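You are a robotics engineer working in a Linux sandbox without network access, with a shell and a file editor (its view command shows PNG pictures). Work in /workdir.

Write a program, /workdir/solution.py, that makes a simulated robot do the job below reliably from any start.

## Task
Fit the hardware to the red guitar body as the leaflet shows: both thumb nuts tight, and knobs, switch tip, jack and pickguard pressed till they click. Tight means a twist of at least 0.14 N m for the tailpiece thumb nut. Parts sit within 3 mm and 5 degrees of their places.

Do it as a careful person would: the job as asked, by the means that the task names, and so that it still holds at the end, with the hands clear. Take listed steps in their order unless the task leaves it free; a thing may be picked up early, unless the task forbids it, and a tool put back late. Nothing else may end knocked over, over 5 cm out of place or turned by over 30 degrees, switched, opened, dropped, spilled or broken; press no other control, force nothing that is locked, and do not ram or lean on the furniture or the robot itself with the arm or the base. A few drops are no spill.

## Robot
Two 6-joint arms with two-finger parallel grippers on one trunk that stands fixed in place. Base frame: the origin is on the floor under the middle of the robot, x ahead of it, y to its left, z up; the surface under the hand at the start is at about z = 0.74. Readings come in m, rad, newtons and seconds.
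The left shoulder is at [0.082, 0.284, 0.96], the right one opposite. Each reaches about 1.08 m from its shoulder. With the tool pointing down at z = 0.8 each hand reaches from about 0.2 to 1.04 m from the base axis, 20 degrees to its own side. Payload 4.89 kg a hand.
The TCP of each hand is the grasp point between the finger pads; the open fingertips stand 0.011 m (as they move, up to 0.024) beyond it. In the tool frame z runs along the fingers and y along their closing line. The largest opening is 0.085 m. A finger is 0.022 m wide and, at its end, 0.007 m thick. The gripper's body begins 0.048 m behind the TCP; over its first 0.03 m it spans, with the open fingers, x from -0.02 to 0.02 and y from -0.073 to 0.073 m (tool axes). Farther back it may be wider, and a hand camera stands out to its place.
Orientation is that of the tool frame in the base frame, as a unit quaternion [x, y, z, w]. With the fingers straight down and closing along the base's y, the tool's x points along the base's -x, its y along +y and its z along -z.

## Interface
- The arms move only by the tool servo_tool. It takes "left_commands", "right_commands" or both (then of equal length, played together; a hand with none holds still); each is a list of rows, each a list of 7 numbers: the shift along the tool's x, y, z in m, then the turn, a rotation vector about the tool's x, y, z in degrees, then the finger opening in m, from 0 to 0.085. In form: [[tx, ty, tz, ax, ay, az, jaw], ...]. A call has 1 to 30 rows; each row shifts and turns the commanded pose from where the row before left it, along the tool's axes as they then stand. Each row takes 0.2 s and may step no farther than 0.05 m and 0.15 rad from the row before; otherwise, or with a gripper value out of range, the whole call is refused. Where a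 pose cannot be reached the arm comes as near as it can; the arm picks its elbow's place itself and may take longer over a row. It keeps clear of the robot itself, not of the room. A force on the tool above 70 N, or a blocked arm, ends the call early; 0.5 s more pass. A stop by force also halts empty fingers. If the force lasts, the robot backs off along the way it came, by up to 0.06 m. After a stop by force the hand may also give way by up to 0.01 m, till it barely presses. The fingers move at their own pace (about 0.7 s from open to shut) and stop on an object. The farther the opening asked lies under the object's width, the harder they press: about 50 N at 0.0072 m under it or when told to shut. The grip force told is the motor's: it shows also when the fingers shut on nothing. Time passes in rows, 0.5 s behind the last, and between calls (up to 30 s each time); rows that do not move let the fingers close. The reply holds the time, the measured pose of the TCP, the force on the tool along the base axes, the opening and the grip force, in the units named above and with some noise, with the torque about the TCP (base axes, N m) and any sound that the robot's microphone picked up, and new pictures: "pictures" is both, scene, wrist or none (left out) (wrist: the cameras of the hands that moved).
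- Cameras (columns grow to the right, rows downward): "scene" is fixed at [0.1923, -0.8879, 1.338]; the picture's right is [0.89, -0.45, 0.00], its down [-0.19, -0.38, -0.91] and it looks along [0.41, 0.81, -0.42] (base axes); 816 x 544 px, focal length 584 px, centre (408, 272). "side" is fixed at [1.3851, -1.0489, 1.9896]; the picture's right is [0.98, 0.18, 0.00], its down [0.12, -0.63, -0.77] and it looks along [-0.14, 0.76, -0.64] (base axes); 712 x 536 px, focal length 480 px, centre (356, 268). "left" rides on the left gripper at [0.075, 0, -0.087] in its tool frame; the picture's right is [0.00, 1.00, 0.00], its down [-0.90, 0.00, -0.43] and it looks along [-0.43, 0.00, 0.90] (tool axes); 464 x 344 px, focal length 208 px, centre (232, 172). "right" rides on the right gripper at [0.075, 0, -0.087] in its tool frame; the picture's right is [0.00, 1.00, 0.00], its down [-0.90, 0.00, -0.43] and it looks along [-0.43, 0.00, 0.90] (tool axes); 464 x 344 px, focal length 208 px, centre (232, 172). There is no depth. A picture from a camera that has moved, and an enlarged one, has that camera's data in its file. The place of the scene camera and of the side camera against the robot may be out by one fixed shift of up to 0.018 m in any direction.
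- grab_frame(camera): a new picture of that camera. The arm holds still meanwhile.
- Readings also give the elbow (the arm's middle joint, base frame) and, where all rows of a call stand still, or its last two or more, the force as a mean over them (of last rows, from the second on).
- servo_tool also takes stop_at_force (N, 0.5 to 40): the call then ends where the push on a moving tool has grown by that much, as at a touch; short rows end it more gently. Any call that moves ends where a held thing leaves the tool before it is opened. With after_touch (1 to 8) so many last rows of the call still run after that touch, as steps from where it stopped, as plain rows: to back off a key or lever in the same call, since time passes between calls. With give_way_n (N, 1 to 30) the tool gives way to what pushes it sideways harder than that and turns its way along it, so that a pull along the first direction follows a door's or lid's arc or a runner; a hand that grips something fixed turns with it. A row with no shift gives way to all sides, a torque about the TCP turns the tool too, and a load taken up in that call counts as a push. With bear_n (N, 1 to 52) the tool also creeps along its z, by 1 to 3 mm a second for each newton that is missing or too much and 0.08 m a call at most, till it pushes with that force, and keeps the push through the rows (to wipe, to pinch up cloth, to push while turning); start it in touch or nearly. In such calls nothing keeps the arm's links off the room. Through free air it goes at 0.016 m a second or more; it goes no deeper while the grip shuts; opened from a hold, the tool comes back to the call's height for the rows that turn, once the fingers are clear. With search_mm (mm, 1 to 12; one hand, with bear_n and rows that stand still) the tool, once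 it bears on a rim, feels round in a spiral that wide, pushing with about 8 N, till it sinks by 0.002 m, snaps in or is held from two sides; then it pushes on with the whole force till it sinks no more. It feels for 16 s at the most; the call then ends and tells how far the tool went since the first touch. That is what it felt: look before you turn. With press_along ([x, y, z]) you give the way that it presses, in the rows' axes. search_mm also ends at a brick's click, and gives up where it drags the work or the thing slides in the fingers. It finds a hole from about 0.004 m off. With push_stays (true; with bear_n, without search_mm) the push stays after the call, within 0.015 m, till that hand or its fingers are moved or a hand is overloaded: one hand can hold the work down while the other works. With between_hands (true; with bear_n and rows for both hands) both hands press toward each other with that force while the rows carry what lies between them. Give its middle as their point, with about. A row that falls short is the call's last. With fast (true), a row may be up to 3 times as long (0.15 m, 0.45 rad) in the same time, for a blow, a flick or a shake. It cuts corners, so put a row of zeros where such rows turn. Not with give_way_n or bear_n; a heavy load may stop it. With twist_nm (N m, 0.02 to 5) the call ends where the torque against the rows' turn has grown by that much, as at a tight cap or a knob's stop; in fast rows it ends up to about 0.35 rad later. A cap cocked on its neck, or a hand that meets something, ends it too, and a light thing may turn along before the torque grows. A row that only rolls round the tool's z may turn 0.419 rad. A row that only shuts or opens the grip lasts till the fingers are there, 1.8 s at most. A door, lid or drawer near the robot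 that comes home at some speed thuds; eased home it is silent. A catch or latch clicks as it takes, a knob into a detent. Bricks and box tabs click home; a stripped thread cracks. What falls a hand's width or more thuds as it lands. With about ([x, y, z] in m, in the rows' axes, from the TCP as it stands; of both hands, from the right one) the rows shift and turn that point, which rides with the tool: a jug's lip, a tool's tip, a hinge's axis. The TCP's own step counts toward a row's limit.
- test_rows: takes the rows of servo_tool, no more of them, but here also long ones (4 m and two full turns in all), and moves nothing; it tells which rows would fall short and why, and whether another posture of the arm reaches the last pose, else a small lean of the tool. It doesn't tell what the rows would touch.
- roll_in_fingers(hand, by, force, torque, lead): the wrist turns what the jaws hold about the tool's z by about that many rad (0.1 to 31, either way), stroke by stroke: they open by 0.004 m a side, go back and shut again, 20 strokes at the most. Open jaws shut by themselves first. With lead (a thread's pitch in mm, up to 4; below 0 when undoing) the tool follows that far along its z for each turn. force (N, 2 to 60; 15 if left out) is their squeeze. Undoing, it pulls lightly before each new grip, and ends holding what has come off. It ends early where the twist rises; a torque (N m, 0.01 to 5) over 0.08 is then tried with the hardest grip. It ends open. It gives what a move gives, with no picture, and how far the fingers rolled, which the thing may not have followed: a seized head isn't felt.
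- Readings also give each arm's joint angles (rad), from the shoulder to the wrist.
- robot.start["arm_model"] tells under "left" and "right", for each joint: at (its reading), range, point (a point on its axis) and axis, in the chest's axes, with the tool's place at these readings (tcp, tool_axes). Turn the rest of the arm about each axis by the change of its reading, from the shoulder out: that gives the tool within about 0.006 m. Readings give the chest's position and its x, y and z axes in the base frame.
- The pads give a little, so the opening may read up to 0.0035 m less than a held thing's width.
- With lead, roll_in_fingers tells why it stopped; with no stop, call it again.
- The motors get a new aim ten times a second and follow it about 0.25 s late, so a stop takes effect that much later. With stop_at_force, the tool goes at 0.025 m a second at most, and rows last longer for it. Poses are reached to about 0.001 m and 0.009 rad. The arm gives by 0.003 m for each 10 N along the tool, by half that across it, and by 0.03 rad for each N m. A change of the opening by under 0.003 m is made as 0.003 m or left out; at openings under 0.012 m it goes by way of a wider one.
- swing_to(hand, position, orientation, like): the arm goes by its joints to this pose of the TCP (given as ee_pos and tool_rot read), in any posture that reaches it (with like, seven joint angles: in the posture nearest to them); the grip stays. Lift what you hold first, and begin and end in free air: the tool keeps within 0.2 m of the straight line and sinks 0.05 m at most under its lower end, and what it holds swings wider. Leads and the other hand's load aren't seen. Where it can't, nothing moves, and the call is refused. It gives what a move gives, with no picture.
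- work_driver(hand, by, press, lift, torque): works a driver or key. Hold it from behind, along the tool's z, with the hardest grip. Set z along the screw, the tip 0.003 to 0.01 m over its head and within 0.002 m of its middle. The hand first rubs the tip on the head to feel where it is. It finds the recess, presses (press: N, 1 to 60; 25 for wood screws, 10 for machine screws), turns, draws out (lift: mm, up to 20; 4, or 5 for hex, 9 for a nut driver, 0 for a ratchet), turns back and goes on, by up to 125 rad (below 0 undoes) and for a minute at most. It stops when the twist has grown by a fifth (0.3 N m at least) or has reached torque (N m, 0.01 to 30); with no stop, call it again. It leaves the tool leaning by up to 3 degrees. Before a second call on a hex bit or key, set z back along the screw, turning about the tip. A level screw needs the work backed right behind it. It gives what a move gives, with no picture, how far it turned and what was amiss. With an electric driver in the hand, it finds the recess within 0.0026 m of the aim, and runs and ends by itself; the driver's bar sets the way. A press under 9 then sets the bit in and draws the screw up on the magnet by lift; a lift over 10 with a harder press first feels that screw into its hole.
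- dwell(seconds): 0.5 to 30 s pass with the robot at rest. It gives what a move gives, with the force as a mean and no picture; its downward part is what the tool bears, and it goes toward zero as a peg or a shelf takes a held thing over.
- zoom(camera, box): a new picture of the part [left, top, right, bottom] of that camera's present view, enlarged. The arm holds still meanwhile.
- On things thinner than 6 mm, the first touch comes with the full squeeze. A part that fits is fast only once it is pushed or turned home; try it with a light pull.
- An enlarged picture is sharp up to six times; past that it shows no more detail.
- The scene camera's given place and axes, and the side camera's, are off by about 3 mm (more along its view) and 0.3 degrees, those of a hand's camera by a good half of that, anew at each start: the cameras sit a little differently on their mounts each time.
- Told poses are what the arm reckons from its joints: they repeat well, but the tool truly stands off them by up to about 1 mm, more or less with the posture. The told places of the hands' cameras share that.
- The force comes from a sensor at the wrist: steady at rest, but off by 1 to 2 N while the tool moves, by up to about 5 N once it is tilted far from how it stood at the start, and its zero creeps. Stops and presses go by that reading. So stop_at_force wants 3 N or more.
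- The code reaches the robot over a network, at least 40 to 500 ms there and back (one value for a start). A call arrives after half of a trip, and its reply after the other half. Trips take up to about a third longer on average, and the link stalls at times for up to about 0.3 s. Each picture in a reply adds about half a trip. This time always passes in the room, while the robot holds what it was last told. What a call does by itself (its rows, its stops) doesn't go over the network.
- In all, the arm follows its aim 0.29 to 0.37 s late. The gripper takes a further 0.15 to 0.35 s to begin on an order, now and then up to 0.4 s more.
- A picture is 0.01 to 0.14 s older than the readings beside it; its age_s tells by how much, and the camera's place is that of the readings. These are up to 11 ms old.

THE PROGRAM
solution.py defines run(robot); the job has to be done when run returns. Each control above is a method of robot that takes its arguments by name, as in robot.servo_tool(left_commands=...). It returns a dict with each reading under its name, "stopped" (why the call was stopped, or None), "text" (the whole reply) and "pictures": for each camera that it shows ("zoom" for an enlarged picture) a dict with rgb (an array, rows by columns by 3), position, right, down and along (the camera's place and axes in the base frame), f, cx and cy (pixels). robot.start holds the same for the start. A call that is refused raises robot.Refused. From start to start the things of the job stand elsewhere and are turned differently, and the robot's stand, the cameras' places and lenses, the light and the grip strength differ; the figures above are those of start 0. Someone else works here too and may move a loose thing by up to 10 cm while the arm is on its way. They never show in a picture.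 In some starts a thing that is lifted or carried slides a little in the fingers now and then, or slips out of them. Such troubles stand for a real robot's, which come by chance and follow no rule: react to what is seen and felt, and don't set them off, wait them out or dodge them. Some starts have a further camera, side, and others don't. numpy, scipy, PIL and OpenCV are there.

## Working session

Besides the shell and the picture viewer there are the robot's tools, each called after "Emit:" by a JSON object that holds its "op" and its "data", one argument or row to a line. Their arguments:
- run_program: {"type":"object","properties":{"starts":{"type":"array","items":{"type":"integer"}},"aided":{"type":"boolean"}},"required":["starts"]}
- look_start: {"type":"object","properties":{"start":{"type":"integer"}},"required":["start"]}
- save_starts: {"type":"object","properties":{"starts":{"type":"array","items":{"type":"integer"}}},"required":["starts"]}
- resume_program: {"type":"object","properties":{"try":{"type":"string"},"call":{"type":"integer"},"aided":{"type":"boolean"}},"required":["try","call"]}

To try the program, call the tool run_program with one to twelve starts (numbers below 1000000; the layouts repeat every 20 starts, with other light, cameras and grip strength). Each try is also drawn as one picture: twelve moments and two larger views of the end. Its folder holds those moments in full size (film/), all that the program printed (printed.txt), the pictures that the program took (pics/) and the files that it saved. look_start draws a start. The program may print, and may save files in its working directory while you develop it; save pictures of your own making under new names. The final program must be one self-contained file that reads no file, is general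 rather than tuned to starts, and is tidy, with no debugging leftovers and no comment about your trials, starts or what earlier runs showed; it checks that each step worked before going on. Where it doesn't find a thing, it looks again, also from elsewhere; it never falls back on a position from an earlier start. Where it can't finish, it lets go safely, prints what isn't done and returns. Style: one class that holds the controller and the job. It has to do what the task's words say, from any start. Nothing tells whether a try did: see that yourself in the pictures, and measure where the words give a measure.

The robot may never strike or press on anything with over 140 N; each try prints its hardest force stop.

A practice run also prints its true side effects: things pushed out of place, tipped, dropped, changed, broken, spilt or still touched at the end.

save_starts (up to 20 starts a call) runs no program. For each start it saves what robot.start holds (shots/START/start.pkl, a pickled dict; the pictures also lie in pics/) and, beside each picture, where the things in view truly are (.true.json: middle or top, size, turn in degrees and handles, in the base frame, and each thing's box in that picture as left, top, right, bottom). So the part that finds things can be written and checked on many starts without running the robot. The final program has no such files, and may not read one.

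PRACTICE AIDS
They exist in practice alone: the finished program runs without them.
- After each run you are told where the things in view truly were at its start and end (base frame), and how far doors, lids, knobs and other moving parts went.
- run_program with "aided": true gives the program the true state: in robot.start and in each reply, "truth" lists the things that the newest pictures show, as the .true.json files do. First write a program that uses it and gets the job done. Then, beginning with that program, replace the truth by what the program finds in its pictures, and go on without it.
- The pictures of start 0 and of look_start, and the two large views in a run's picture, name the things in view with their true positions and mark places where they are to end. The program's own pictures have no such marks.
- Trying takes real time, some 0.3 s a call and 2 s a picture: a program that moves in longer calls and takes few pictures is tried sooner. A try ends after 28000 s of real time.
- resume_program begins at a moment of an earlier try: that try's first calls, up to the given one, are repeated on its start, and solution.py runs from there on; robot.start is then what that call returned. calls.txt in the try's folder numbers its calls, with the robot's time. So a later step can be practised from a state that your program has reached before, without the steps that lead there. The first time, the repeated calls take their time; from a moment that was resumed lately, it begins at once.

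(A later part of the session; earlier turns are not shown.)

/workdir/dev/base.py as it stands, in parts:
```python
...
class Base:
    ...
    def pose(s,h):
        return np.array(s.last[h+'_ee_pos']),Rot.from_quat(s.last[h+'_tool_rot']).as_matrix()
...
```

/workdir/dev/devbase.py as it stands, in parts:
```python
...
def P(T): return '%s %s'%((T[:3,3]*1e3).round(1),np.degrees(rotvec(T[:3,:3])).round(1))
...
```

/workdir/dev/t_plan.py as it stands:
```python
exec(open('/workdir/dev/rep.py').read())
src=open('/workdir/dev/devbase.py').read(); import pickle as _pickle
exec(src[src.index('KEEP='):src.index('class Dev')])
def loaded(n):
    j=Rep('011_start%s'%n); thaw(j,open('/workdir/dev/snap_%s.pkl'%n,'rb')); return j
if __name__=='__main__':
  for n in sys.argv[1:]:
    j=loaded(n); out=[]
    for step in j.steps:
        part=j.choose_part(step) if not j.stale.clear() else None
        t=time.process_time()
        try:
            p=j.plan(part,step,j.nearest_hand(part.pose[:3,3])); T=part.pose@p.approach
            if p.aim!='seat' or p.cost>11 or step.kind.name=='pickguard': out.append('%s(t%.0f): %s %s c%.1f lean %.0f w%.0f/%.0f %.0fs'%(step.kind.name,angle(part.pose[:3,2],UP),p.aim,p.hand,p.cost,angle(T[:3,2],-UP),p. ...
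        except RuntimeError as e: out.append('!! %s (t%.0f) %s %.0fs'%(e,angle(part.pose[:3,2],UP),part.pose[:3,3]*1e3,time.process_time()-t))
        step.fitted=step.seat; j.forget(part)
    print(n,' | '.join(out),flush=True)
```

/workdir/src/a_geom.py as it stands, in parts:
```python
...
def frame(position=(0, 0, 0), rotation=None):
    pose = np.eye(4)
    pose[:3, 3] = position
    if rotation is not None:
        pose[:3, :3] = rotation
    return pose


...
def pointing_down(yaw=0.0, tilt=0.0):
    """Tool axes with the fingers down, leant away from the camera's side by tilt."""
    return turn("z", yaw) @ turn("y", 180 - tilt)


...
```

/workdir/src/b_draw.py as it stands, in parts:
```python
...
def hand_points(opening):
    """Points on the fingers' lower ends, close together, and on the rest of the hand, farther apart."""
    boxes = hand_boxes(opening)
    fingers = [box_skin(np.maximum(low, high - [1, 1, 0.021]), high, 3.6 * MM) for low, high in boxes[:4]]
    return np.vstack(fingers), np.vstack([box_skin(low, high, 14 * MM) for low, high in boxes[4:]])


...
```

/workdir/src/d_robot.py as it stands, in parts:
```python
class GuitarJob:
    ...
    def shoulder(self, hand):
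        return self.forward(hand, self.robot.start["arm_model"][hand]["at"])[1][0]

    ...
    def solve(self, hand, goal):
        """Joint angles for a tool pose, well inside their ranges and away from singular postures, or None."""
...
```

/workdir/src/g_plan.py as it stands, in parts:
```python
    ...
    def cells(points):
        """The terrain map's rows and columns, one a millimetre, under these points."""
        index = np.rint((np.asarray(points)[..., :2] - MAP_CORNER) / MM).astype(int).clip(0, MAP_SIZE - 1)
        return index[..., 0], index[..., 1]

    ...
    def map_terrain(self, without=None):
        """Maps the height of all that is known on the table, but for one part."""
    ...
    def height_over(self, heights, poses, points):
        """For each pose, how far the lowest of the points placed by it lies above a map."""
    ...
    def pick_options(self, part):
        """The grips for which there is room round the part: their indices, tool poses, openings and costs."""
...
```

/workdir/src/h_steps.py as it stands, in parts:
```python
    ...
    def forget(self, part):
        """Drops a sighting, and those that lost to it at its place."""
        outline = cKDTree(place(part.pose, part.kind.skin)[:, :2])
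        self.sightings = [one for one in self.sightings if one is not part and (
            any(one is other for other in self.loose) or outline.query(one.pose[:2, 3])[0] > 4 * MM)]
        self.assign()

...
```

```bash
cd /workdir && cat src/f_find.py
```

```text
    # ------------------------------------------------------------ searching pictures

    def edge_pixels(self, view):
        """The picture's edges: their pixels, their directions and how clear they are."""
        image = self.smoothed(view, 1).astype(np.float32)
        dx, dy = (cv2.Sobel(image, cv2.CV_32F, *order) / 4 for order in ((1, 0), (0, 1)))
        xx, xy, yy = (dx * dx).sum(axis=2), (dx * dy).sum(axis=2), (dy * dy).sum(axis=2)
        slope = np.sqrt((xx + yy) / (0.25 + np.linalg.norm(image, axis=2) / 300))
        heading = np.arctan2(2 * xy, xx - yy) / 2
        across = np.dstack([np.cos(heading), np.sin(heading)])
        pixels = np.indices(slope.shape)[::-1].transpose(1, 2, 0) + 0.5
        ridge = (slope > 8) & (slope >= sample(slope, pixels + across)) & (slope > sample(slope, pixels - across))
        return pixels[ridge], across[ridge][:, ::-1] * [1, -1], slope[ridge] ** 2 / (slope[ridge] ** 2 + 14 ** 2)

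    def chart(self, views, middle, half, grain):
        """Lays the edges of pictures taken from one place out on the level square round middle.

        The chart has a layer of edge evidence for each of eight directions.
        """
        size, corner = int(2 * half / grain), middle[:2] - half
        layers, seen = np.zeros((8, size, size), np.uint8), np.zeros((size, size), np.uint8)
        for view in views:
            border = np.array([(0, 0), (1, 0), (1, 1), (0, 1)]) * view.rgb.shape[1::-1]
            outline = ((on_level(view, border, middle[2])[:, :2] - corner) / grain).clip(-9999, 9999)
            cv2.fillPoly(seen, [outline[:, ::-1].astype(np.int32)], 1)
            pixels, along, clear = view.edges = view.edges or self.edge_pixels(view)
            points = on_level(view, pixels, middle[2])[:, :2]
            cells = np.floor((points - corner) / grain).astype(int)
            layer = direction_layer(on_level(view, pixels + along, middle[2])[:, :2] - points)
            inside = ((cells >= 0) & (cells < size)).all(axis=1)
            np.maximum.at(layers, (layer[inside], *cells[inside].T), (255 * clear[inside]).astype(np.uint8))
        for layer in layers:
            layer[:] = np.max([share * cv2.dilate(layer, np.ones((width, width), np.uint8))
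                               for share, width in ((1, 1), (0.85, 3), (0.45, 5))], axis=0)
        layers = np.maximum(layers, ndimage.maximum_filter1d(layers, 3, axis=0, mode="wrap") // 4 * 3)
        busy = 0.4 * layers.mean(axis=0)
        for layer in layers:
            layer[:] = np.rint(LEVELS * np.where(seen, (layer - busy) / 222, 0.2).clip(0, 1))
        return SimpleNamespace(eye=views[0].pose[:3, 3], level=middle[2], corner=corner, grain=grain, layers=layers)

    def colour_map(self, views, ground):
        """The colours that pictures show at a grid of points, and which of the points they show."""
        rgb, seen = np.zeros(ground.shape, np.float32), np.zeros(ground.shape[:2], bool)
        for view in views:
            pixels = project(view, ground)
            inside = ((pixels > 0) & (pixels < view.rgb.shape[1::-1])).all(axis=2)
            rgb[inside] = sample(self.smoothed(view, 1), pixels)[inside]
            seen |= inside
        return rgb, seen

    def erase_known(self, view):
        """Drops the picture's edges that belong to things already found, so that they mislead no more."""
        known = np.zeros(view.rgb.shape[:2], np.uint8)

        def outline(points):
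            return project(view, points).clip(-9999, 9999).astype(np.int32)

        for points in [self.clutter["stand"][::7]] + [place(part.pose, part.kind.corners) for part in self.loose]:
            cv2.fillConvexPoly(known, cv2.convexHull(outline(points)), 1)
        cv2.polylines(known, [outline(place(self.bench, at_height(BOARD_OUTLINE, BOARD_LEVEL / MM) * MM))], True, 1)
        known = cv2.dilate(known | cord_coloured(view.rgb), np.ones((5, 5), np.uint8))
        edges = view.edges or self.edge_pixels(view)
        view.edges = tuple(column[known[tuple(edges[0].astype(int).T[::-1])] == 0] for column in edges)

    @staticmethod
    def outlines(kind, sights):
        """For each direction of sight, in the part's axes, evenly spread points of the edges that show."""
        nearest = (sights @ SIGHTS.T).argmax(axis=1)
        for k in set(nearest) - set(kind.outlines):
            index = visible_edges(kind.model, (0.25 + 3 * kind.radius) * SIGHTS[k])
            run = np.cumsum(kind.model.length[index])
            kind.outlines[k] = index[np.searchsorted(run, (np.arange(PROBES) + 0.5) / PROBES * run[-1])]
        return np.array([kind.outlines[k] for k in nearest])

    def match_outlines(self, kind, chart, rotations, centres):
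        """Edge evidence for the part in each attitude, at each shift within a window round its centre."""
        index = self.outlines(kind, np.einsum("nij,ni->nj", rotations, unit(chart.eye - centres)))
        rays = kind.model.points[index] @ rotations.transpose(0, 2, 1) + (centres - chart.eye)[:, None]
        tangents = kind.model.tangents[index] @ rotations.transpose(0, 2, 1)
        layer = direction_layer(tangents[..., :2] - rays[..., :2] * tangents[..., 2:] / rays[..., 2:])
        points = chart.eye[:2] + rays[..., :2] * (chart.level - chart.eye[2]) / rays[..., 2:]
        cells = np.floor((points - chart.corner) / chart.grain).astype(int) - WINDOW // 2
        windows = np.lib.stride_tricks.sliding_window_view(chart.layers, (WINDOW, WINDOW), axis=(1, 2))
        cells = cells.clip(0, windows.shape[1] - 1)
        total = np.zeros((len(rotations), WINDOW, WINDOW), np.uint8)
        for k in range(PROBES):
            total += windows[layer[:, k], cells[:, k, 0], cells[:, k, 1]]
        return total

    def best_matches(self, kind, charts, spot, rotations, count=1):
        """The best few (evidence, pose) of a part that rests on the spot's level, in the window round it."""
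        centres = spot - (rotations[:, 2] @ kind.corners.T).min(axis=1)[:, None] * UP
        evidence = np.zeros((len(rotations), WINDOW, WINDOW), np.uint16)
        for chart in charts:
            evidence += self.match_outlines(kind, chart, rotations, centres)
            peaks = evidence.reshape(len(rotations), -1).max(axis=1)
            keep = np.argsort(-peaks)[:max(len(peaks) // 4, 12 * count)]
            evidence, rotations, centres = evidence[keep], rotations[keep], centres[keep]
        matches = []
        for grid, rotation, centre in zip(evidence, rotations, centres):
            if len(matches) < count and all(unlike(kind, rotation, pose[:3, :3]) for _, pose in matches):
                shift = (np.array(np.unravel_index(grid.argmax(), grid.shape)) - WINDOW // 2) * charts[0].grain
                matches.append((grid.max() / (LEVELS * PROBES * len(charts)),
                                frame(centre + np.r_[shift, 0], rotation)))
        return matches

    def floors(self, point, radius):
        """The levels on which a part at this place may rest."""
        heights = self.terrain.ground[self.cells(point + radius * SIGHTS[::5])]
        levels, counts = np.unique(heights.round(3), return_counts=True)
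        return levels[counts > 2]

    @staticmethod
    def shows(view, point):
        pixel = project(view, point)
        return bool(((pixel > 0) & (pixel < view.rgb.shape[1::-1])).all())

    def has_colour(self, kind, pose, views):
        """Whether the part's main body shows in its kind's colour."""
        shape = kind.model.solids[0]
        corners = shape.corners[np.linspace(0, len(shape.corners) - 1, 24).astype(int)]
        points = place(pose, shape.centre + 0.65 * (corners - shape.centre))
        colours = [sample(self.smoothed(view, 1), project(view, point)[None, None])[0, 0]
                   for view in views for point in points if self.shows(view, point)]
        return bool(colours) and bool(coloured(np.median(colours, axis=0)[None, None], *kind.colour)[0, 0])

    def footing(self, kind, pose):
        """How far the part floats over the ground, and how far its middle overhangs the points it rests on."""
        points = place(pose, kind.skin)
        least, most = (points[:, 2] - ground[self.cells(points)] for ground in self.terrain.ground_limits[::-1])
        gap = np.clip(0, np.partition(least, 3)[3], np.partition(most, 3)[3])
        contacts = cv2.convexHull((points[least < gap + 1.5 * MM, :2] / MM).astype(np.float32))
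        return gap, max(-cv2.pointPolygonTest(contacts, tuple(pose[:2, 3] / MM), True), 0) * MM

    def rate(self, kind, pose, views):
        """A sighting: a pose weighed by the edges that it explains and by how likely a part is to lie so."""
        share, length = self.agreement(kind.model, pose, views)
        length *= len(views) / len({view.pose[:3, 3].round(2).tobytes() for view in views})
        gap, overhang = self.footing(kind, pose)
        doubt = min(max(abs(gap) - 2.5 * MM, 0) / 0.03, 0.15) + min(overhang / 0.04, 0.1)
        doubt += kind.upright_bias * min(1 - pose[2, 2], 1.5)
        return SimpleNamespace(kind=kind, pose=pose, share=share, sure=False,
                               rating=(share - 0.3) * min(length / kind.edge_length, 1.2) - doubt)

    def best_stations(self, stations, point):
        """The numbers of the nearest three places from which a picture shows the point."""
        showing = [k for k, views in enumerate(stations) if any(self.shows(view, point) for view in views)]
        return sorted(showing, key=lambda k: np.linalg.norm(stations[k][0].pose[:3, 3] - point))[:3]

    def identify(self, kind, stations, point):
        """The pose that suits the pictures best for a part of this kind near the point, with its rating."""
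        stations = [[view for view in stations[k]
                     if any(self.shows(view, point + kind.radius * sight) for sight in SIGHTS[::10])]
                    for k in self.best_stations(stations, point)]
        charts = [self.chart(views, point, kind.radius + 0.03, 0.8 * MM) for views in stations]
        views, seeds = sum(stations, []), []
        for rotations, count in ((kind.upright, 1), (kind.likely, 2), (kind.possible, 4)):
            matches = [match for level in self.floors(point, kind.radius)
                       for match in self.best_matches(kind, charts, np.r_[point[:2], level], rotations, count)]
            seeds += [pose for _, pose in sorted(matches, key=lambda match: -match[0])[:count]]
        poses = [self.fit(kind.model, seed, views, (2.5, 1.5, 0.9, 0.6), (seed, np.eye(3), (6, 6, 2, 5, 5, 10)))
                 for seed in seeds]
        poses.append(self.fit(kind.model, seeds[0], views, (2.5, 1.5, 0.9, 0.6),
                              (seeds[0], np.eye(3), (6, 6, 1, 0.2, 0.2, 10))))
        rated = [self.rate(kind, pose, views) for pose in poses]
        rated[-1].rating += 0.04
        best = max(rated, key=lambda one: one.rating)
        return best if best.share > 0.42 and best.rating > 0.04 and self.has_colour(kind, best.pose, views) else None

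    def candidates(self, kind, stations, matches, tried):
        """Yields the vacant places not tried yet that look like this kind of part, the likeliest first."""
        mistaken = [point for other, point in self.mistaken if other is kind]
        for evidence, pose in sorted(matches, key=lambda match: -match[0]):
            point = pose[:3, 3]
            views = sum((stations[k] for k in self.best_stations(stations, point)), [])
            if (evidence > 0.33 and all(np.linalg.norm(point - other) > 0.016 for other in tried + mistaken)
                    and self.is_vacant(kind, pose, 10 * MM) and self.has_colour(kind, pose, views)):
                tried.append(point)
                yield point

    def is_vacant(self, kind, pose, tolerance):
        """Whether a part could lie so without cutting deeply into anything on the map."""
        points = place(pose, kind.skin)
        cells = self.cells(points)
        depth = np.maximum(self.terrain.things[cells] - 2 * MM, self.terrain.ground[cells] - tolerance) - points[:, 2]
        return (depth > 0).mean() < 0.2

    def on_body(self, point):
        return self.terrain.ground[self.cells(point)] > self.bench[2, 3] - 0.01

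    def may_lie(self, kind, point):
        """A part is looked for on the body only if one of its kind was lost there."""
        near = kind is self.lost.kind and np.linalg.norm((point - self.lost.point)[:2]) < 0.12
        return near or not self.on_body(point)

    def rough_matches(self, kind, spots):
        """Yields the best match at each spot for each level on which the part may rest there."""
        for spot, charts in spots:
            levels = self.floors(spot, max(kind.radius, 0.02))
            for level in levels[levels < self.bench[2, 3] - 0.01 * (1 if kind is not self.lost.kind else -1)]:
                rotations = kind.propped if level < levels[-1] else kind.likely
                for evidence, pose in self.best_matches(kind, charts, np.r_[spot[:2], level], rotations):
                    if self.may_lie(kind, pose[:3, 3]):
                        yield evidence, pose

    def busy_spots(self, stations, spots):
        """Pairs each of the spots at which edges show with the charts that show it best."""
        charts = [self.chart(views, np.r_[views[0].pose[:2, 3] + (0.15, 0), spots[0, 2]], 0.42, 1.3 * MM)
                  for views in stations]
        paired = [(spot, [charts[k] for k in self.best_stations(stations, spot)]) for spot in spots
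                  if self.terrain.near[self.cells(spot)] < self.bench[2, 3] + 0.03]
        return [(spot, chosen) for spot, chosen in paired if any(self.has_edges(chart, spot) for chart in chosen)]

    def find_parts(self, stations, spots):
        """Looks round the spots for all things that are not accounted for, the plain cases first."""
        tried = {name: [] for name in self.kinds}
        for extra in (1, 3, 8):
            self.assign(CLEAR)
            kinds = [kind for kind in self.kinds.values() if self.missing(kind) and (kind.grips or extra < 8)]
            if extra > 1:
                for view in sum(stations, []):
                    self.erase_known(view)
            busy = self.busy_spots(stations, spots) if kinds else []
            for kind in kinds:
                points = self.candidates(kind, stations, list(self.rough_matches(kind, busy)), tried[kind.name])
                found = [self.identify(kind, stations, point)
                         for point in itertools.islice(points, self.missing(kind) + extra)]
                self.sightings += [one for one in found if one and self.may_lie(kind, one.pose[:3, 3])]
        self.assign()

    @staticmethod
    def weight(sighting):
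        return sighting.sure + sighting.share + sighting.rating + 0.3 * sighting.kind.edge_length

    def assign(self, least=0.0):
        """Picks the best sightings that go together as the loose things on the table."""
        self.loose = []
        self.map_terrain()
        for one in sorted(self.sightings, key=self.weight, reverse=True):
            wanted = self.wanted(one.kind) > sum(part.kind is one.kind for part in self.loose)
            if one.sure or (wanted and one.rating > least and self.is_vacant(one.kind, one.pose, 6 * MM)):
                self.loose.append(one)
                self.map_terrain()

    @staticmethod
    def has_edges(chart, spot):
        row, column = ((spot[:2] - chart.corner) / chart.grain).astype(int)
        return (chart.layers[:, max(row - 28, 0):row + 28, max(column - 28, 0):column + 28] >= LEVELS - 1).sum() > 20

    def wanted(self, kind):
        """How many of this kind may still lie about."""
        count = sum(step.kind is kind and step.fitted is None for step in self.steps) if kind.grips else 8
        return count - sum(held.kind is kind for held in self.held.values() if held)

    def missing(self, kind):
        """How many of this kind have not been seen clearly."""
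        clear = sum(part.kind is kind and (part.sure or part.rating > CLEAR) for part in self.loose)
        return max(self.wanted(kind) - clear, 0)

    def find_cords(self, stations, spots):
        """Points on the patch cords: the strong colours that all stations show on the bare table."""
        ground = level_grid(spots.min(axis=0) - 0.1, spots.max(axis=0) + 0.1, 2 * MM,
                            self.bench[2, 3] + TABLE_LEVEL + 5 * MM)
        colours, seen = zip(*[self.colour_map(views, ground) for views in stations])
        votes = sum(ndimage.binary_dilation(cord_coloured(rgb)) for rgb in colours)
        points = ground[votes >= np.maximum(np.sum(seen, axis=0), 2)]
        return points[self.terrain.far[self.cells(points)] < points[:, 2] + 0.003]

    def find_large(self, kind, views, spots, rotations):
        """The pose of a large thing that stands at one of the spots, and the share of its edges that are seen."""
        middle = (spots.min(axis=0) + spots.max(axis=0)) / 2
        charts = [self.chart([view], middle, np.abs(spots - middle).max() + 0.3, 2.2 * MM) for view in views]
        matches = [match for spot in spots for match in self.best_matches(kind, charts, spot, rotations)]
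        poses = [self.fit(kind.model, pose, views, (8, 5, 3, 2, 1.2), (pose, np.eye(3), (20, 20, 8, 0.2, 0.2, 5)))
                 for _, pose in sorted(matches, key=lambda match: -match[0])[:4]]
        return max(((pose, self.agreement(kind.model, pose, views)[0]) for pose in poses), key=lambda one: one[1])

    def find_body(self, views):
        """Finds the body at the largest red patch of the pictures; tells whether it is there."""
        ground = level_grid((0.3, -0.5), (1.25, 0.5), 4 * MM, TABLE_HEIGHT - TABLE_LEVEL)
        rgb = self.colour_map(views, ground)[0]
        red = coloured(rgb, (0, 0.6, 0.3), (14, 1, 1)) | coloured(rgb, (345, 0.6, 0.3), (360, 1, 1))
        labels, count = ndimage.label(ndimage.binary_opening(red, iterations=3))
        if not count:
            return False
        centre = ground[labels == 1 + np.bincount(labels[labels > 0] - 1).argmax()].mean(axis=0)
        spots = centre + lattice((-0.06, -0.06, 0), (0.06, 0.06, 0), 0.06)
        body = shape_of("body", body_drawing(), 2.0, corners=np.zeros((1, 3)))
        pose, share = self.find_large(body, views, spots, bar_attitudes((0,), (0,), 1.5, 360))
        self.body_share = share
        if share > 0.4:
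            self.body = pose
        return share > 0.4

    def find_stand(self, views):
        """Finds the leaflet's stand behind the board and returns points all over it, or None."""
        spots = place(self.bench, at_height(lattice((-0.13, 0.2), (0.13, 0.32), 0.065), TABLE_LEVEL + 3 * MM))
        rotations = np.array([self.bench[:3, :3] @ turn("z", yaw) for yaw in range(-35, 36)])
        pose, share = self.find_large(shape_of("stand", stand_drawing(110), 4.0), views, spots, rotations)
        self.stand_share, self.stand = share, pose
        if share < 0.35:
            return None
        ground = lattice((-0.213, -0.003), (0.213, 0.195), 2.5 * MM)
        return place(pose, np.c_[ground, np.minimum(0.012 + ground[:, 1] * np.tan(np.radians(63)), 0.27)])

    def find_bench(self, views):
        """Finds the board under the body and the stand behind it; tells whether they are there."""
        self.bench = self.fit(edge_model(board_drawing(), 4.0), self.body, views, (16, 10, 6, 3, 2, 1.2),
                              (self.body, np.eye(3), (20, 20, 0.1, 0.01, 0.01, 5)))
        self.map_ground()
        stand = self.find_stand(views)
        if stand is not None:
            self.clutter["stand"] = stand
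            self.map_terrain()
        return stand is not None
```

```bash
cd /workdir && cat src/b_draw.py src/e_fit.py dev/rep.py dev/ed.py dev/lg.sh dev/stat.py; ls runs
```

```text
# ---------------------------------------------------------------- drawing tools

def circle(diameter, at=(0, 0), sides=None):
    sides = sides or (32 if diameter > 10 else 16)
    around = np.arange(sides) * 2 * np.pi / sides
    return np.c_[np.cos(around), np.sin(around)] * diameter / 2 + at


def oblong(length, width, radius=0.0, at=(0, 0)):
    corners = np.array([[1, 1], [-1, 1], [-1, -1], [1, -1]]) * [length / 2 - radius, width / 2 - radius]
    if not radius:
        return corners + at
    steps = 6 if length > 95 else 3
    arcs = [(k + np.linspace(0, 1, steps + 1)) * np.pi / 2 for k in range(4)]
    return np.vstack([c + radius * np.c_[np.cos(a), np.sin(a)] for c, a in zip(corners, arcs)]) + at


def at_height(outline, z):
    return np.c_[outline, np.full(len(outline), float(z))]


def solid(*levels, sharp=None):
    """A body through outlines given as (z, outline) from below; sharp lists the rims that show."""
    rings = [at_height(outline, z) for z, outline in levels]
    ahead = [np.roll(ring, -1, axis=0) for ring in rings]
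    walls = [unit(np.cross(ahead[i] - rings[i], rings[i + 1] - rings[i])) for i in range(len(rings) - 1)]
    faces = [np.tile(-UP, (len(rings[0]), 1))] + walls + [np.tile(UP, (len(rings[0]), 1))]
    sharp = (0, len(rings) - 1) if sharp is None else sharp
    edges = [(ring, ahead[i], faces[i], faces[i + 1], np.full(len(ring), i in sharp))
             for i, ring in enumerate(rings)]
    for i, wall in enumerate(walls):
        before = np.roll(wall, 1, axis=0)
        edges.append((rings[i], rings[i + 1], before, wall, (before * wall).sum(axis=1) < 0.6))
    return SimpleNamespace(edges=edges, corners=np.vstack(rings))


def block(outline, low, high, sharp=None):
    return solid((low, outline), (high, outline), sharp=sharp)


def rod(diameter, low, high, at=(0, 0), sides=None, sharp=None):
    return block(circle(diameter, at, sides), low, high, sharp)


def lathed(*levels, sharp=None):
    """A round body through (z, diameter) pairs."""
    return solid(*[(z, circle(diameter, sides=32)) for z, diameter in levels], sharp=sharp)


def mark(outline, z, facing=1):
    """An outline that shows on a flat face, as the mouth of a hole does."""
    ring = at_height(outline, z)
    normal = np.tile(facing * UP, (len(ring), 1))
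    edges = [(ring, np.roll(ring, -1, axis=0), normal, normal, np.ones(len(ring), bool))]
    return SimpleNamespace(edges=edges, corners=None)


def pocket(outline, sides=None):
    """The rim of a cavity in the face z = 0, or its first few sides."""
    ring = at_height(outline, 0)
    ahead = np.roll(ring, -1, axis=0)
    edge = (ring, ahead, np.tile(UP, (len(ring), 1)), unit(np.cross(UP, ahead - ring)), np.ones(len(ring), bool))
    return SimpleNamespace(edges=[tuple(column[:sides] for column in edge)], corners=None)


def placed(piece, rotation, shift=(0, 0, 0)):
    pose = frame(shift, rotation)
    edges = [(place(pose, start), place(pose, end), first @ rotation.T, second @ rotation.T, crease)
             for start, end, first, second, crease in piece.edges]
    return SimpleNamespace(edges=edges, corners=None if piece.corners is None else place(pose, piece.corners))


def edge_model(pieces, spacing=1.0):
    """Points along all edges of a drawing, each with its direction, its two faces and the length it counts for."""
    columns = []
    for owner, piece in enumerate(pieces):
        weight = 2.5 if piece.corners is None and len(piece.edges[0][0]) <= 16 else 1
        for start, end, first, second, crease in piece.edges:
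            length = np.linalg.norm(end - start, axis=1)
            count = np.ceil(length / spacing - 0.2).astype(int).clip(1)
            k = np.repeat(np.arange(len(start)), count)
            share = np.concatenate([(np.arange(n) + 0.5) / n for n in count])[:, None]
            columns.append(((start[k] + share * (end - start)[k]) * MM, unit(end - start)[k], first[k],
                            second[k], crease[k], weight * (length / count)[k] * MM, np.full(len(k), owner)))
    names = ("points", "tangents", "first", "second", "crease", "length", "owner")
    model = SimpleNamespace(**{n: np.concatenate(c) for n, c in zip(names, zip(*columns))})
    model.solids = {i: convex(p.corners * MM) for i, p in enumerate(pieces) if p.corners is not None}
    return model


def visible_edges(model, eye, blockers=()):
    """Indices of the model's points that show as edges from the eye (model axes)."""
    sight = unit(eye - model.points)
    first, second = (sight * model.first).sum(axis=1), (sight * model.second).sum(axis=1)
    shows = ((first > 0) != (second > 0)) | (model.crease & (np.minimum(first, second) > 0.15))
    shows &= np.abs((sight * model.tangents).sum(axis=1)) < 0.97
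    index = np.flatnonzero(shows)
    for owner, shape in model.solids.items():
        index = index[(model.owner[index] == owner) | ~hidden(model.points[index], eye, shape, -0.15 * MM)]
    for shape in blockers:
        index = index[~hidden(model.points[index], eye, shape, 0.5 * MM)]
    return index


def skin_of(model, spacing=1.5 * MM):
    """Points all over the surface of a model's solids."""
    points = [model.points[np.isin(model.owner, list(model.solids))][::2]]
    for shape in model.solids.values():
        low, high = shape.corners.min(axis=0), shape.corners.max(axis=0)
        grid = lattice(low + 0.2 * MM, high - 0.2 * MM, spacing)
        depth = (grid @ shape.planes[:, :3].T + shape.planes[:, 3]).max(axis=1)
        points.append(grid[(depth <= 0) & (depth > -spacing)])
    return np.vstack(points)


# ---------------------------------------------------------------- the hand

def fingertip_reach(opening):
    """How far the fingertips stand beyond the TCP."""
    return np.sqrt(0.057 ** 2 - (opening / 2 - 0.006) ** 2) - 0.0331


def hand_boxes(opening):
    """The hand as boxes (low corner, high corner) in tool axes; the first four are the fingers."""
    inner, tip = opening / 2 / MM, fingertip_reach(opening) / MM
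    halves = [((-11, inner, tip - 37.5), (11, inner + 7, tip)),
              ((-8, inner + 7, tip - 37.5), (8, inner + 13.5, tip - 6)),
              ((-20, inner, tip - 62), (20, inner + 33, tip - 37))]
    boxes = [np.sort(np.array(half) * [1, sign, 1], axis=0) for half in halves for sign in (1, -1)]
    wide = 64 + inner / 4
    boxes += [((-20, -wide, -86), (20, wide, -48)), ((-56, -45, -135), (38, 45, -86)),
              ((38, -16, -135), (100, 16, -84)), ((-46, -46, -240), (46, 46, -135))]
    return np.array(boxes, float) * MM


def hand_points(opening):
    """Points on the fingers' lower ends, close together, and on the rest of the hand, farther apart."""
    boxes = hand_boxes(opening)
    fingers = [box_skin(np.maximum(low, high - [1, 1, 0.021]), high, 3.6 * MM) for low, high in boxes[:4]]
    return np.vstack(fingers), np.vstack([box_skin(low, high, 14 * MM) for low, high in boxes[4:]])


def pad_drawing():
    """The two finger pads at the largest opening, in tool axes."""
    arc = np.linspace(0, np.pi / 2, 5)
    corner = np.c_[6.3 + 4.65 * np.cos(arc), 5.95 + 4.65 * np.sin(arc)]
    profile = np.vstack([[(10.95, -26.7)], corner, corner[::-1] * [-1, 1], [(-10.95, -26.7)]])
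    pad = solid((42.7, profile), (44.3, profile), (49.4, profile), sharp=(1, 2))
    return [placed(pad, np.array([[1.0, 0, 0], [0, 0, sign], [0, 1, 0]])) for sign in (1, -1)]
    # ------------------------------------------------------------ fitting models to pictures

    @staticmethod
    def smoothed(view, step):
        if step not in view.blurred:
            view.blurred[step] = cv2.GaussianBlur(np.ascontiguousarray(view.rgb), (0, 0), 0.75 * step)
        return view.blurred[step]

    @staticmethod
    def edges_in(view, model, pose):
        """Indices of the model's edge points that lie in the picture and show."""
        back = inverse(pose)
        blockers = [moved(back, shape) for shape in view.blockers]
        index = visible_edges(model, place(back, view.pose[:3, 3]), blockers)
        pixels = project(view, place(pose, model.points[index]))
        return index[((pixels > 3) & (pixels < np.array(view.rgb.shape[1::-1]) - 3)).all(axis=1)]

    def match_edges(self, view, model, pose, index, reach):
        """Looks across each model edge, as far as reach, for the picture's edge.

        Gives the points, their gaps to the edges found (m), the gaps' gradients
        with respect to the points, and how clear each edge is (0 to 1).
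        """
        points = place(pose, model.points[index])
        local = place(inverse(view.pose), points)
        pixels = project(view, points)
        along = unit(project(view, points + 1e-4 * model.tangents[index] @ pose[:3, :3].T) - pixels)
        across = along[:, ::-1] * [1, -1]
        grain = local[:, 2] / view.f
        span = max(reach / np.median(grain), 2.0)
        step = int(2 ** np.clip(np.round(np.log2(span / 7)), 0, 3))
        offsets = np.arange(-np.ceil(span / step) - 2, np.ceil(span / step) + 3) * step
        line = pixels[:, None] + offsets[:, None] * across[:, None]
        image = self.smoothed(view, step)
        profile = sum(sample(image, line + k * step * along[:, None]) for k in (-1.5, 0, 1.5)) / 3
        light = np.linalg.norm(profile[:, 1:-1], axis=2)
        slope = np.linalg.norm(profile[:, 2:] - profile[:, :-2], axis=2) / np.sqrt(0.25 + light / 300)
        left, middle, right = slope[:, :-2], slope[:, 1:-1], slope[:, 2:]
        clear = np.where((middle >= left) & (middle > right), middle ** 2 / (middle ** 2 + 14 ** 2), 0)
        bias = np.exp(-1.5 * (offsets[2:-2] / span) ** 2) * (middle + 1) ** 0.15
        best = np.arange(len(points)), (clear * bias).argmax(axis=1)
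        bend = np.minimum(left[best] - 2 * middle[best] + right[best], -1e-6)
        found = offsets[2:-2][best[1]] + step * np.clip(0.5 * (left[best] - right[best]) / bend, -0.5, 0.5)
        gradient = np.c_[across, -(across * local[:, :2]).sum(axis=1) / local[:, 2]] @ view.pose[:3, :3].T
        return SimpleNamespace(points=points, gap=found * grain, gradient=gradient, clear=clear[best],
                               length=model.length[index], grain=grain)

    @staticmethod
    def normal_equations(match, jacobian, reach):
        """Robust least squares terms; each 4 mm of edge counts as one reading."""
        noise = 0.3 * reach + 0.3 * match.grain
        weight = match.clear * match.length / (4 * MM) / noise ** 2 / (1 + (match.gap / noise) ** 2) ** 1.5
        return jacobian.T @ (jacobian * weight[:, None]), jacobian.T @ (weight * match.gap)

    def fit(self, model, pose, views, reaches=(2.5, 1.6, 1.0, 0.6, 0.4), prior=None):
        """Refines a pose by the pictures' edges.

        prior is (pose, axes, spreads): the expected pose, and its spread in three
        shifts (mm) and three turns (degrees) about those axes.
        """
        expected, axes, spreads = prior or (pose, np.eye(3), (8, 8, 8, 20, 20, 20))
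        scaled = np.kron(np.eye(2), axes.T) / (np.array(spreads) * np.repeat([MM, np.pi / 180], 3))[:, None]
        stiffness = scaled.T @ scaled
        for reach in reaches:
            shown = [self.edges_in(view, model, pose) for view in views]
            for _ in range(3):
                error = np.r_[expected[:3, 3] - pose[:3, 3], rotvec(expected[:3, :3] @ pose[:3, :3].T)]
                lhs, rhs = stiffness.copy(), stiffness @ error
                for view, index in zip(views, shown):
                    if len(index):
                        match = self.match_edges(view, model, pose, index, reach * MM)
                        jacobian = np.c_[match.gradient, np.cross(match.points - pose[:3, 3], match.gradient)]
                        a, b = self.normal_equations(match, jacobian, reach * MM)
                        lhs, rhs = lhs + a, rhs + b
                change = 1.3 * np.linalg.solve(lhs, rhs)
                pose = frame(pose[:3, 3] + change[:3], spin(change[3:]) @ pose[:3, :3])
        return pose

    def agreement(self, model, pose, views):
        """The share of the model's visible edges that the pictures confirm, and their length per view."""
        confirmed = total = 0.0
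        for view in views:
            index = self.edges_in(view, model, pose)
            if len(index):
                match = self.match_edges(view, model, pose, index, 0.5 * MM)
                near = np.exp(-0.5 * (match.gap / (0.2 * MM + 0.55 * match.grain)) ** 2)
                confirmed += (match.length * match.clear * near).sum()
                total += match.length.sum()
        return confirmed / max(total, 1e-9), total / len(views)

"""offline replay of recorded runs"""
import sys,glob,os,pickle,json,re,time
sys.path.insert(0,'/workdir/dev')
exec(''.join(open(f).read() for f in sorted(glob.glob('/workdir/src/[a-y]_*.py'))))
from vis import load, sheet
np.set_printoptions(precision=1,suppress=True,linewidth=200)
def P(T): return '%s %s'%((T[:3,3]*1e3).round(1),np.degrees(rotvec(T[:3,:3])).round(1))
_K=[]
_cat=catalogue
def catalogue():
    if not _K: _K.append(_cat())
    return _K[0]
class Rob: Refused=KeyError
class Rep(GuitarJob):
    def __init__(s,run):
        s.dir=glob.glob('/workdir/runs/'+run+'*')[0]; s.start=int(s.dir.split('start')[1]); r=Rob()
        r.start=pickle.load(open(s.dir+'/start.pkl' if os.path.exists(s.dir+'/start.pkl') else f'/workdir/shots/{s.start}/start.pkl','rb'))
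        super().__init__(r)
        s.zooms=[int(l.split()[0]) for l in open(s.dir+'/calls.txt') if l.split()[-1]=='zoom']
        fs=sorted(glob.glob(s.dir+'/pics/*_zoom.png'),key=lambda f:int(os.path.basename(f).split('_')[0]))
        s.files=dict(zip(s.zooms,fs)); s.queue=[]
    def truth(s):
        out=[]
        for f in [g for k in range(s.start%20,1000,20) for g in glob.glob(f'/workdir/shots/{k}/pics/*.true.json')]:
            d=json.load(open(f)); d=d if isinstance(d,list) else d['things']
            for t in d:
                if not any(t['name']==u['name'] and t.get('centre')==u.get('centre') for u in out): out.append(t)
        return out
    def call(s,control,**a):
        assert control=='zoom'
        return {'pictures':{'zoom':load(s.files[s.queue.pop(0)])}}
    def view(s,hand,n,opening=OPEN):
        s.queue=[n]; s.state[hand+'_opening']=opening
        v=s.zoom(hand,(0,0,1,1)); p=v.tool; s.state[hand+'_ee_pos']=p[:3,3]; s.state[hand+'_tool_rot']=Rotation.from_matrix(p[:3,:3]).as_quat(); return v
    def before(s,n,k): return [z for z in s.zooms if z<=n][-k:]
    def restore(s,n):
        d=pickle.load(open(s.dir+'/snap%04d.pkl'%n,'rb')); thaw(s,d)
def overlay(job,view,model,pose,scale=1.5,col=(0,255,0),im=None):
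    if im is None: im=cv2.resize(view.rgb,None,fx=scale,fy=scale,interpolation=cv2.INTER_CUBIC)
    for u in project(view,place(pose,model.points[job.edges_in(view,model,pose)])): cv2.circle(im,(int((u[0]*scale-.5)*16),int((u[1]*scale-.5)*16)),10,col,-1,cv2.LINE_AA,4)
    return im

NAMES={'black pickup':'black','cream pickup':'cream','bridge':'saddle','tailpiece':'stop tail','thumb nut':'nut','jack':'jack','control plate':'plate','knob':'knob','switch tip':'tip','pickguard':'guard','patch plug':'plug'}
def bearings(j):
    z=j.zooms; views=[]
    for k,h in enumerate(HANDS):
        j.view(h,z[3*k]); j.queue=list(z[3*k:3*k+2]); assert j.calibrate(h); views.append(j.view(h,z[3*k+2]))
    assert j.find_body(views)
    j.find_bench(views); return views
def survey_views(j,hand,end):
    ns=j.before(end,24); return [[j.view(hand,n) for n in ns[6*k:6*k+6]] for k in range(4)]
def ortho(j,views,x0,x1,y0,y1,z,res=0.0006):
    xs=np.arange(x1,x0,-res); ys=np.arange(y1,y0,-res)
    X=np.stack([*np.meshgrid(xs,ys,indexing='ij'),np.full((len(xs),len(ys)),z)],-1); im=np.zeros((len(xs),len(ys),3),np.uint8)
    for v in views:
        px=project(v,X); m=((px>0)&(px<v.rgb.shape[1::-1])).all(2); im[m]=sample(v.rgb,px)[m]
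    return im,(lambda p:(int(round((y1-p[1])/res)),int(round((x1-p[0])/res))))
def sub(f,old,new):
    f='/workdir/src/'+f if not f.startswith(('/','dev/')) else f
    s=open(f).read(); assert s.count(old)==1,(f,s.count(old),old[:60]); open(f,'w').write(s.replace(old,new))
def cut(f,a,b,new):
    f='/workdir/src/'+f if not f.startswith(('/','dev/')) else f
    s=open(f).read(); assert s.count(a)==1,(f,s.count(a),a); i=s.index(a); k=s.index(b,i) if b else len(s); open(f,'w').write(s[:i]+new+s[k:])
#!/bin/bash
# lg.sh run from to
grep -v "head pan" runs/$1/log.txt | awk -v a=$2 -v b=$3 '{n=substr($1,2)+0; if ($1 !~ /^\[/ || (n>=a && n<=b)) print}' | sed -e 's/stopped in row [0-9]* (\(left\|right\) hand): //' -e 's/servo_tool //' -e 's/tool went since the first touch//' | cut -c1-${4:-230}
import re,glob,sys,collections
runs=sys.argv[1]; want=sys.argv[2:]
out=collections.defaultdict(list)
for d in sorted(glob.glob('/workdir/runs/'+runs+'*')):
    cur=None
    for l in open(d+'/log.txt'):
        m=re.search(r'inspect ([a-z ]+) \[',l)
        if m: cur=[d.split('start')[1]+':'+l[1:].split()[0]]; out[m.group(1)].append(cur); continue
        if cur is None: continue
        b=re.sub(r'\s+',' ',l.split('] ',1)[-1].strip()).replace('[ ','[').replace(' ]',']')
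        if b.startswith('plan'): cur.append(re.sub(r'plan (\w+) (\w)\w+ cost \S+ lean (\d+) grip lean (\d+).*',r'\1 \2 \3/\4',b))
        elif b.startswith('held'): cur.append('H'+re.sub(r'held (\S+) (SLID )?(\[.*?\]) (\[.*?\]).*',r'\1\3',b))
        elif b.startswith(('felt','searched')): cur.append(b[0]+re.sub(r'\w+ (\[.*?\]).*',r'\1',b))
        elif b.startswith('EXAM'): cur.append('EX'+re.sub(r'.*share (\S+) aside (\S+) above (\S+) lean (\S+).*',r' \1 \2 \3 \4',b))
        elif b.startswith('TROUBLE'): cur.append('T:'+b[8:50])
for k in want:
    print('==',k)
    for c in out[k]: print(' '.join(c)[:260])
002_start5
003_start5
004_start0
005_start0
006_start0
006_start19
007_start21
007_start22
007_start23
007_start24
007_start25
007_start26
007_start28
007_start34
007_start35
007_start36
007_start37
007_start38
008_start40
008_start47
008_start50
008_start51
009_start7
010_start107
011_start100
011_start101
011_start102
011_start103
011_start104
011_start105
011_start106
011_start108
011_start109
011_start110
011_start111
011_start112
```

```bash
cd /workdir && cat > /tmp/t3.py <<'EOF'
__name__='x'
exec(open('/workdir/dev/t_plan.py').read())
def prep(n,name,near):
    j=loaded(n); part=min([p for p in j.loose if p.kind.name==name],key=lambda p:np.linalg.norm(p.pose[:2,3]-near))
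    for step in j.steps:
        if step.kind.name==name: break
        q=[p for p in j.loose if p.kind is step.kind][0]; step.fitted=step.seat; j.forget(q)
    j.map_terrain(without=part); j.seatings={}
    return j,part,step
EOF
cat > /tmp/t4.py <<'EOF'
exec(open('/tmp/t3.py').read())
j,part,step=prep(103,'cream pickup',(1.01,.28))
print(P(part.pose), j.shoulder('left'))
print(np.array(j.robot.start['arm_model']['left']['range']), np.array(j.robot.start['arm_model']['left']['point']), np.array(j.robot.start['arm_model']['left']['axis']), j.robot.start['arm_model']['left']['tcp'])
idx,tools,sp,costs=j.pick_options(part)
sh=j.shoulder('left')
d=np.linalg.norm(tools[:,:3,3]-0.24*tools[:,:3,2]-sh,axis=1)
np.set_printoptions(precision=3)
for k in np.argsort(d)[:12]:
    print(k,'%.3f'%d[k],tools[k,:3,2],tools[k,:3,0],'w %.0f'%(part.kind.grips.width[idx[k]]*1e3),j.solve('left',tools[k]))
# what reach for upright tool
for x in (0.9,0.92,0.94,0.96,0.98,1.0,1.02):
    for tilt in (0,10,20,30,40):
        T=frame((x,0.284,0.755),pointing_down(0,tilt)); q=j.solve('left',T)
        print(x,tilt,T[:3,2],'%.3f'%np.linalg.norm(T[:3,3]-0.24*T[:3,2]-sh),q)
EOF
OMP_NUM_THREADS=1 python3 /tmp/t4.py
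```

```text
[1013.3  284.2  752.9] [ 0.1 -0.3 31.2] [0.1 0.4 1. ]
[[-3.   3. ]
 [-1.7  2. ]
 [ 0.   0. ]
 [ 0.   2.9]
 [-1.2  4.8]
 [-3.   3. ]
 [-3.1  3.1]] [[0.1 0.4 0. ]
 [0.  0.3 0. ]
 [0.  0.3 0. ]
 [0.1 0.4 0.4]
 [0.5 0.4 0.3]
 [0.5 0.2 0.3]
 [0.6 0.2 0.2]] [[ 0.   0.  -1. ]
 [ 0.1  1.   0. ]
 [ 0.   0.   0. ]
 [ 0.1  1.   0. ]
 [-0.1 -1.   0. ]
 [ 1.  -0.1  0. ]
 [-0.  -0.   1. ]] [0.5724, 0.2327, 0.0756]
7 0.963 [ 0.005  0.003 -1.   ] [-0.856 -0.518 -0.005] w 34 None
15 0.963 [ 0.005  0.003 -1.   ] [0.856 0.518 0.005] w 34 None
14 0.963 [ 0.005  0.003 -1.   ] [0.856 0.518 0.005] w 34 None
6 0.963 [ 0.005  0.003 -1.   ] [-0.856 -0.518 -0.005] w 34 None
5 0.963 [ 0.005  0.003 -1.   ] [-0.856 -0.518 -0.005] w 34 None
13 0.963 [ 0.005  0.003 -1.   ] [0.856 0.518 0.005] w 34 None
12 0.963 [ 0.005  0.003 -1.   ] [0.856 0.518 0.005] w 34 None
4 0.963 [ 0.005  0.003 -1.   ] [-0.856 -0.518 -0.005] w 34 None
3 0.963 [ 0.005  0.003 -1.   ] [-0.856 -0.518 -0.005] w 34 None
11 0.963 [ 0.005  0.003 -1.   ] [0.856 0.518 0.005] w 34 None
10 0.963 [ 0.005  0.003 -1.   ] [0.856 0.518 0.005] w 34 None
2 0.963 [ 0.005  0.003 -1.   ] [-0.856 -0.518 -0.005] w 34 None
0.9 0 [ 0.  0. -1.] 0.851 [0.002 1.104 0.    0.872 1.976 1.571 0.002]
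0.9 10 [ 0.174  0.    -0.985] 0.810 [0.002 1.029 0.    1.087 2.29  1.571 0.002]
0.9 20 [ 0.342  0.    -0.94 ] 0.770 [0.002 0.994 0.    1.249 2.591 1.572 0.002]
0.9 30 [ 0.5    0.    -0.866] 0.732 [0.002 0.992 0.    1.367 2.883 1.572 0.002]
0.9 40 [ 0.643  0.    -0.766] 0.699 [0.002 1.022 0.    1.444 3.164 1.573 0.002]
0.92 0 [ 0.  0. -1.] 0.871 [0.002 1.164 0.    0.748 1.912 1.571 0.002]
0.92 10 [ 0.174  0.    -0.985] 0.830 [0.002 1.077 0.    0.988 2.239 1.571 0.002]
0.92 20 [ 0.342  0.    -0.94 ] 0.789 [0.002 1.034 0.    1.162 2.545 1.572 0.002]
0.92 30 [ 0.5    0.    -0.866] 0.752 [0.002 1.027 0.    1.288 2.838 1.572 0.002]
0.92 40 [ 0.643  0.    -0.766] 0.719 [0.002 1.052 0.    1.369 3.119 1.573 0.002]
0.94 0 [ 0.  0. -1.] 0.891 [0.002 1.237 0.    0.599 1.835 1.571 0.002]
0.94 10 [ 0.174  0.    -0.985] 0.849 [0.002 1.129 0.    0.879 2.182 1.571 0.002]
0.94 20 [ 0.342  0.    -0.94 ] 0.809 [0.002 1.077 0.    1.07  2.495 1.572 0.002]
0.94 30 [ 0.5    0.    -0.866] 0.772 [0.002 1.064 0.    1.204 2.792 1.572 0.002]
0.94 40 [ 0.643  0.    -0.766] 0.738 [0.002 1.085 0.    1.29  3.073 1.573 0.002]
0.96 0 [ 0.  0. -1.] 0.910 [0.002 1.332 0.    0.401 1.734 1.571 0.002]
0.96 10 [ 0.174  0.    -0.985] 0.869 [0.002 1.188 0.    0.757 2.119 1.571 0.002]
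0.96 20 [ 0.342  0.    -0.94 ] 0.829 [0.002 1.124 0.    0.969 2.442 1.572 0.002]
0.96 30 [ 0.5    0.    -0.866] 0.791 [0.002 1.104 0.    1.115 2.743 1.572 0.002]
0.96 40 [ 0.643  0.    -0.766] 0.758 [0.002 1.12  0.    1.207 3.025 1.572 0.002]
0.98 0 [ 0.  0. -1.] 0.930 None
0.98 10 [ 0.174  0.    -0.985] 0.889 [0.002 1.259 0.    0.609 2.042 1.571 0.002]
0.98 20 [ 0.342  0.    -0.94 ] 0.849 [0.002 1.176 0.    0.859 2.384 1.572 0.002]
0.98 30 [ 0.5    0.    -0.866] 0.811 [0.002 1.148 0.    1.019 2.69  1.572 0.002]
0.98 40 [ 0.643  0.    -0.766] 0.778 [0.002 1.158 0.    1.119 2.975 1.572 0.002]
1.0 0 [ 0.  0. -1.] 0.950 None
1.0 10 [ 0.174  0.    -0.985] 0.909 [0.002 1.352 0.    0.416 1.942 1.571 0.002]
1.0 20 [ 0.342  0.    -0.94 ] 0.868 [0.002 1.237 0.    0.731 2.316 1.572 0.002]
1.0 30 [ 0.5    0.    -0.866] 0.831 [0.002 1.197 0.    0.912 2.632 1.572 0.002]
1.0 40 [ 0.643  0.    -0.766] 0.797 [0.002 1.2   0.    1.023 2.921 1.572 0.002]
1.02 0 [ 0.  0. -1.] 0.970 None
1.02 10 [ 0.174  0.    -0.985] 0.928 None
1.02 20 [ 0.342  0.    -0.94 ] 0.888 [0.002 1.309 0.    0.578 2.236 1.572 0.002]
1.02 30 [ 0.5    0.    -0.866] 0.850 [0.002 1.251 0.    0.794 2.569 1.572 0.002]
1.02 40 [ 0.643  0.    -0.766] 0.817 [0.002 1.246 0.    0.919 2.863 1.572 0.002]
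```

```bash
cd /workdir && cat > /tmp/t4.py <<'EOF'
exec(open('/tmp/t3.py').read())
j,part,step=prep(103,'cream pickup',(1.01,.28))
np.set_printoptions(precision=3)
idx,tools,sp,costs=j.pick_options(part)
import collections
print(collections.Counter([tuple(t[:3,2].round(1)) for t in tools]))
g=part.kind.grips; T=part.pose@g.approach
print(collections.Counter([tuple(t[:3,2].round(1)) for t in T if t[2,2]<-.4]))
k=[k for k in range(len(T)) if T[k,0,2]>0.35 and T[k,2,2]<-.8]
f,r=hand_points(0.034+0.014)
print(j.height_over(j.terrain.near,T[k],f)[:20], j.height_over(j.terrain.far,T[k],r)[:20])
r0,c=j.cells(part.pose[:3,3]); im=(np.clip((j.terrain.near[r0-300:r0+150,c-250:c+200]-0.738)/0.3,0,1)**.5*255).astype(np.uint8)[::-1,::-1]
cv2.imwrite('/workdir/view/a.png',im)
print([(p.kind.name,(p.pose[:3,3]*1e3).round()) for p in j.loose])
EOF
OMP_NUM_THREADS=1 python3 /tmp/t4.py
```

```text
Counter({(np.float64(-0.2), np.float64(-0.1), np.float64(-1.0)): 80, (np.float64(-0.4), np.float64(-0.3), np.float64(-0.9)): 80, (np.float64(-0.6), np.float64(-0.4), np.float64(-0.7)): 80, (np.float64(0.0), np.float64(0.0), np.float64(-1.0)): 48, (np.float64(-0.7), np.float64(-0.4), np.float64(-0.5)): 40})
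Counter({(np.float64(0.7), np.float64(0.4), np.float64(-0.5)): 80, (np.float64(0.6), np.float64(0.4), np.float64(-0.7)): 80, (np.float64(0.4), np.float64(0.3), np.float64(-0.9)): 80, (np.float64(0.2), np.float64(0.1), np.float64(-1.0)): 80, (np.float64(0.0), np.float64(0.0), np.float64(-1.0)): 80, (np.float64(-0.2), np.float64(-0.1), np.float64(-1.0)): 80, (np.float64(-0.4), np.float64(-0.3), np.float64(-0.9)): 80, (np.float64(-0.6), np.float64(-0.4), np.float64(-0.7)): 80, (np.float64(-0.7), np.float64(-0.4), np.float64(-0.5)): 80})
[0.02  0.02  0.019 0.018 0.017 0.016 0.014 0.012 0.02  0.02  0.019 0.018 0.017 0.016 0.014 0.012 0.02  0.02  0.019 0.018] [-0.038 -0.039 -0.039 -0.04  -0.041 -0.042 -0.036 -0.039 -0.038 -0.039 -0.039 -0.04  -0.041 -0.042 -0.036 -0.039 -0.045 -0.045 -0.046 -0.047]
[('control plate', array([ 935., -294.,  764.])), ('pickguard', array([ 607., -356.,  754.])), ('bridge', array([694., 259., 756.])), ('cream pickup', array([1013.,  284.,  753.])), ('switch tip', array([ 949., -356.,  747.])), ('patch plug', array([ 868., -452.,  748.])), ('jack', array([ 613., -143.,  764.])), ('patch plug', array([ 868., -493.,  749.])), ('patch plug', array([869., 558., 747.])), ('tailpiece', array([625., 160., 755.])), ('knob', array([ 773., -421.,  753.])), ('patch plug', array([869., 432., 747.])), ('patch plug', array([869., 516., 747.])), ('patch plug', array([ 868., -536.,  748.])), ('patch plug', array([869., 474., 747.])), ('thumb nut', array([640., 343., 754.])), ('knob', array([ 841., -332.,  758.])), ('knob', array([ 810., -265.,  758.])), ('thumb nut', array([595., 387., 752.]))]
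```

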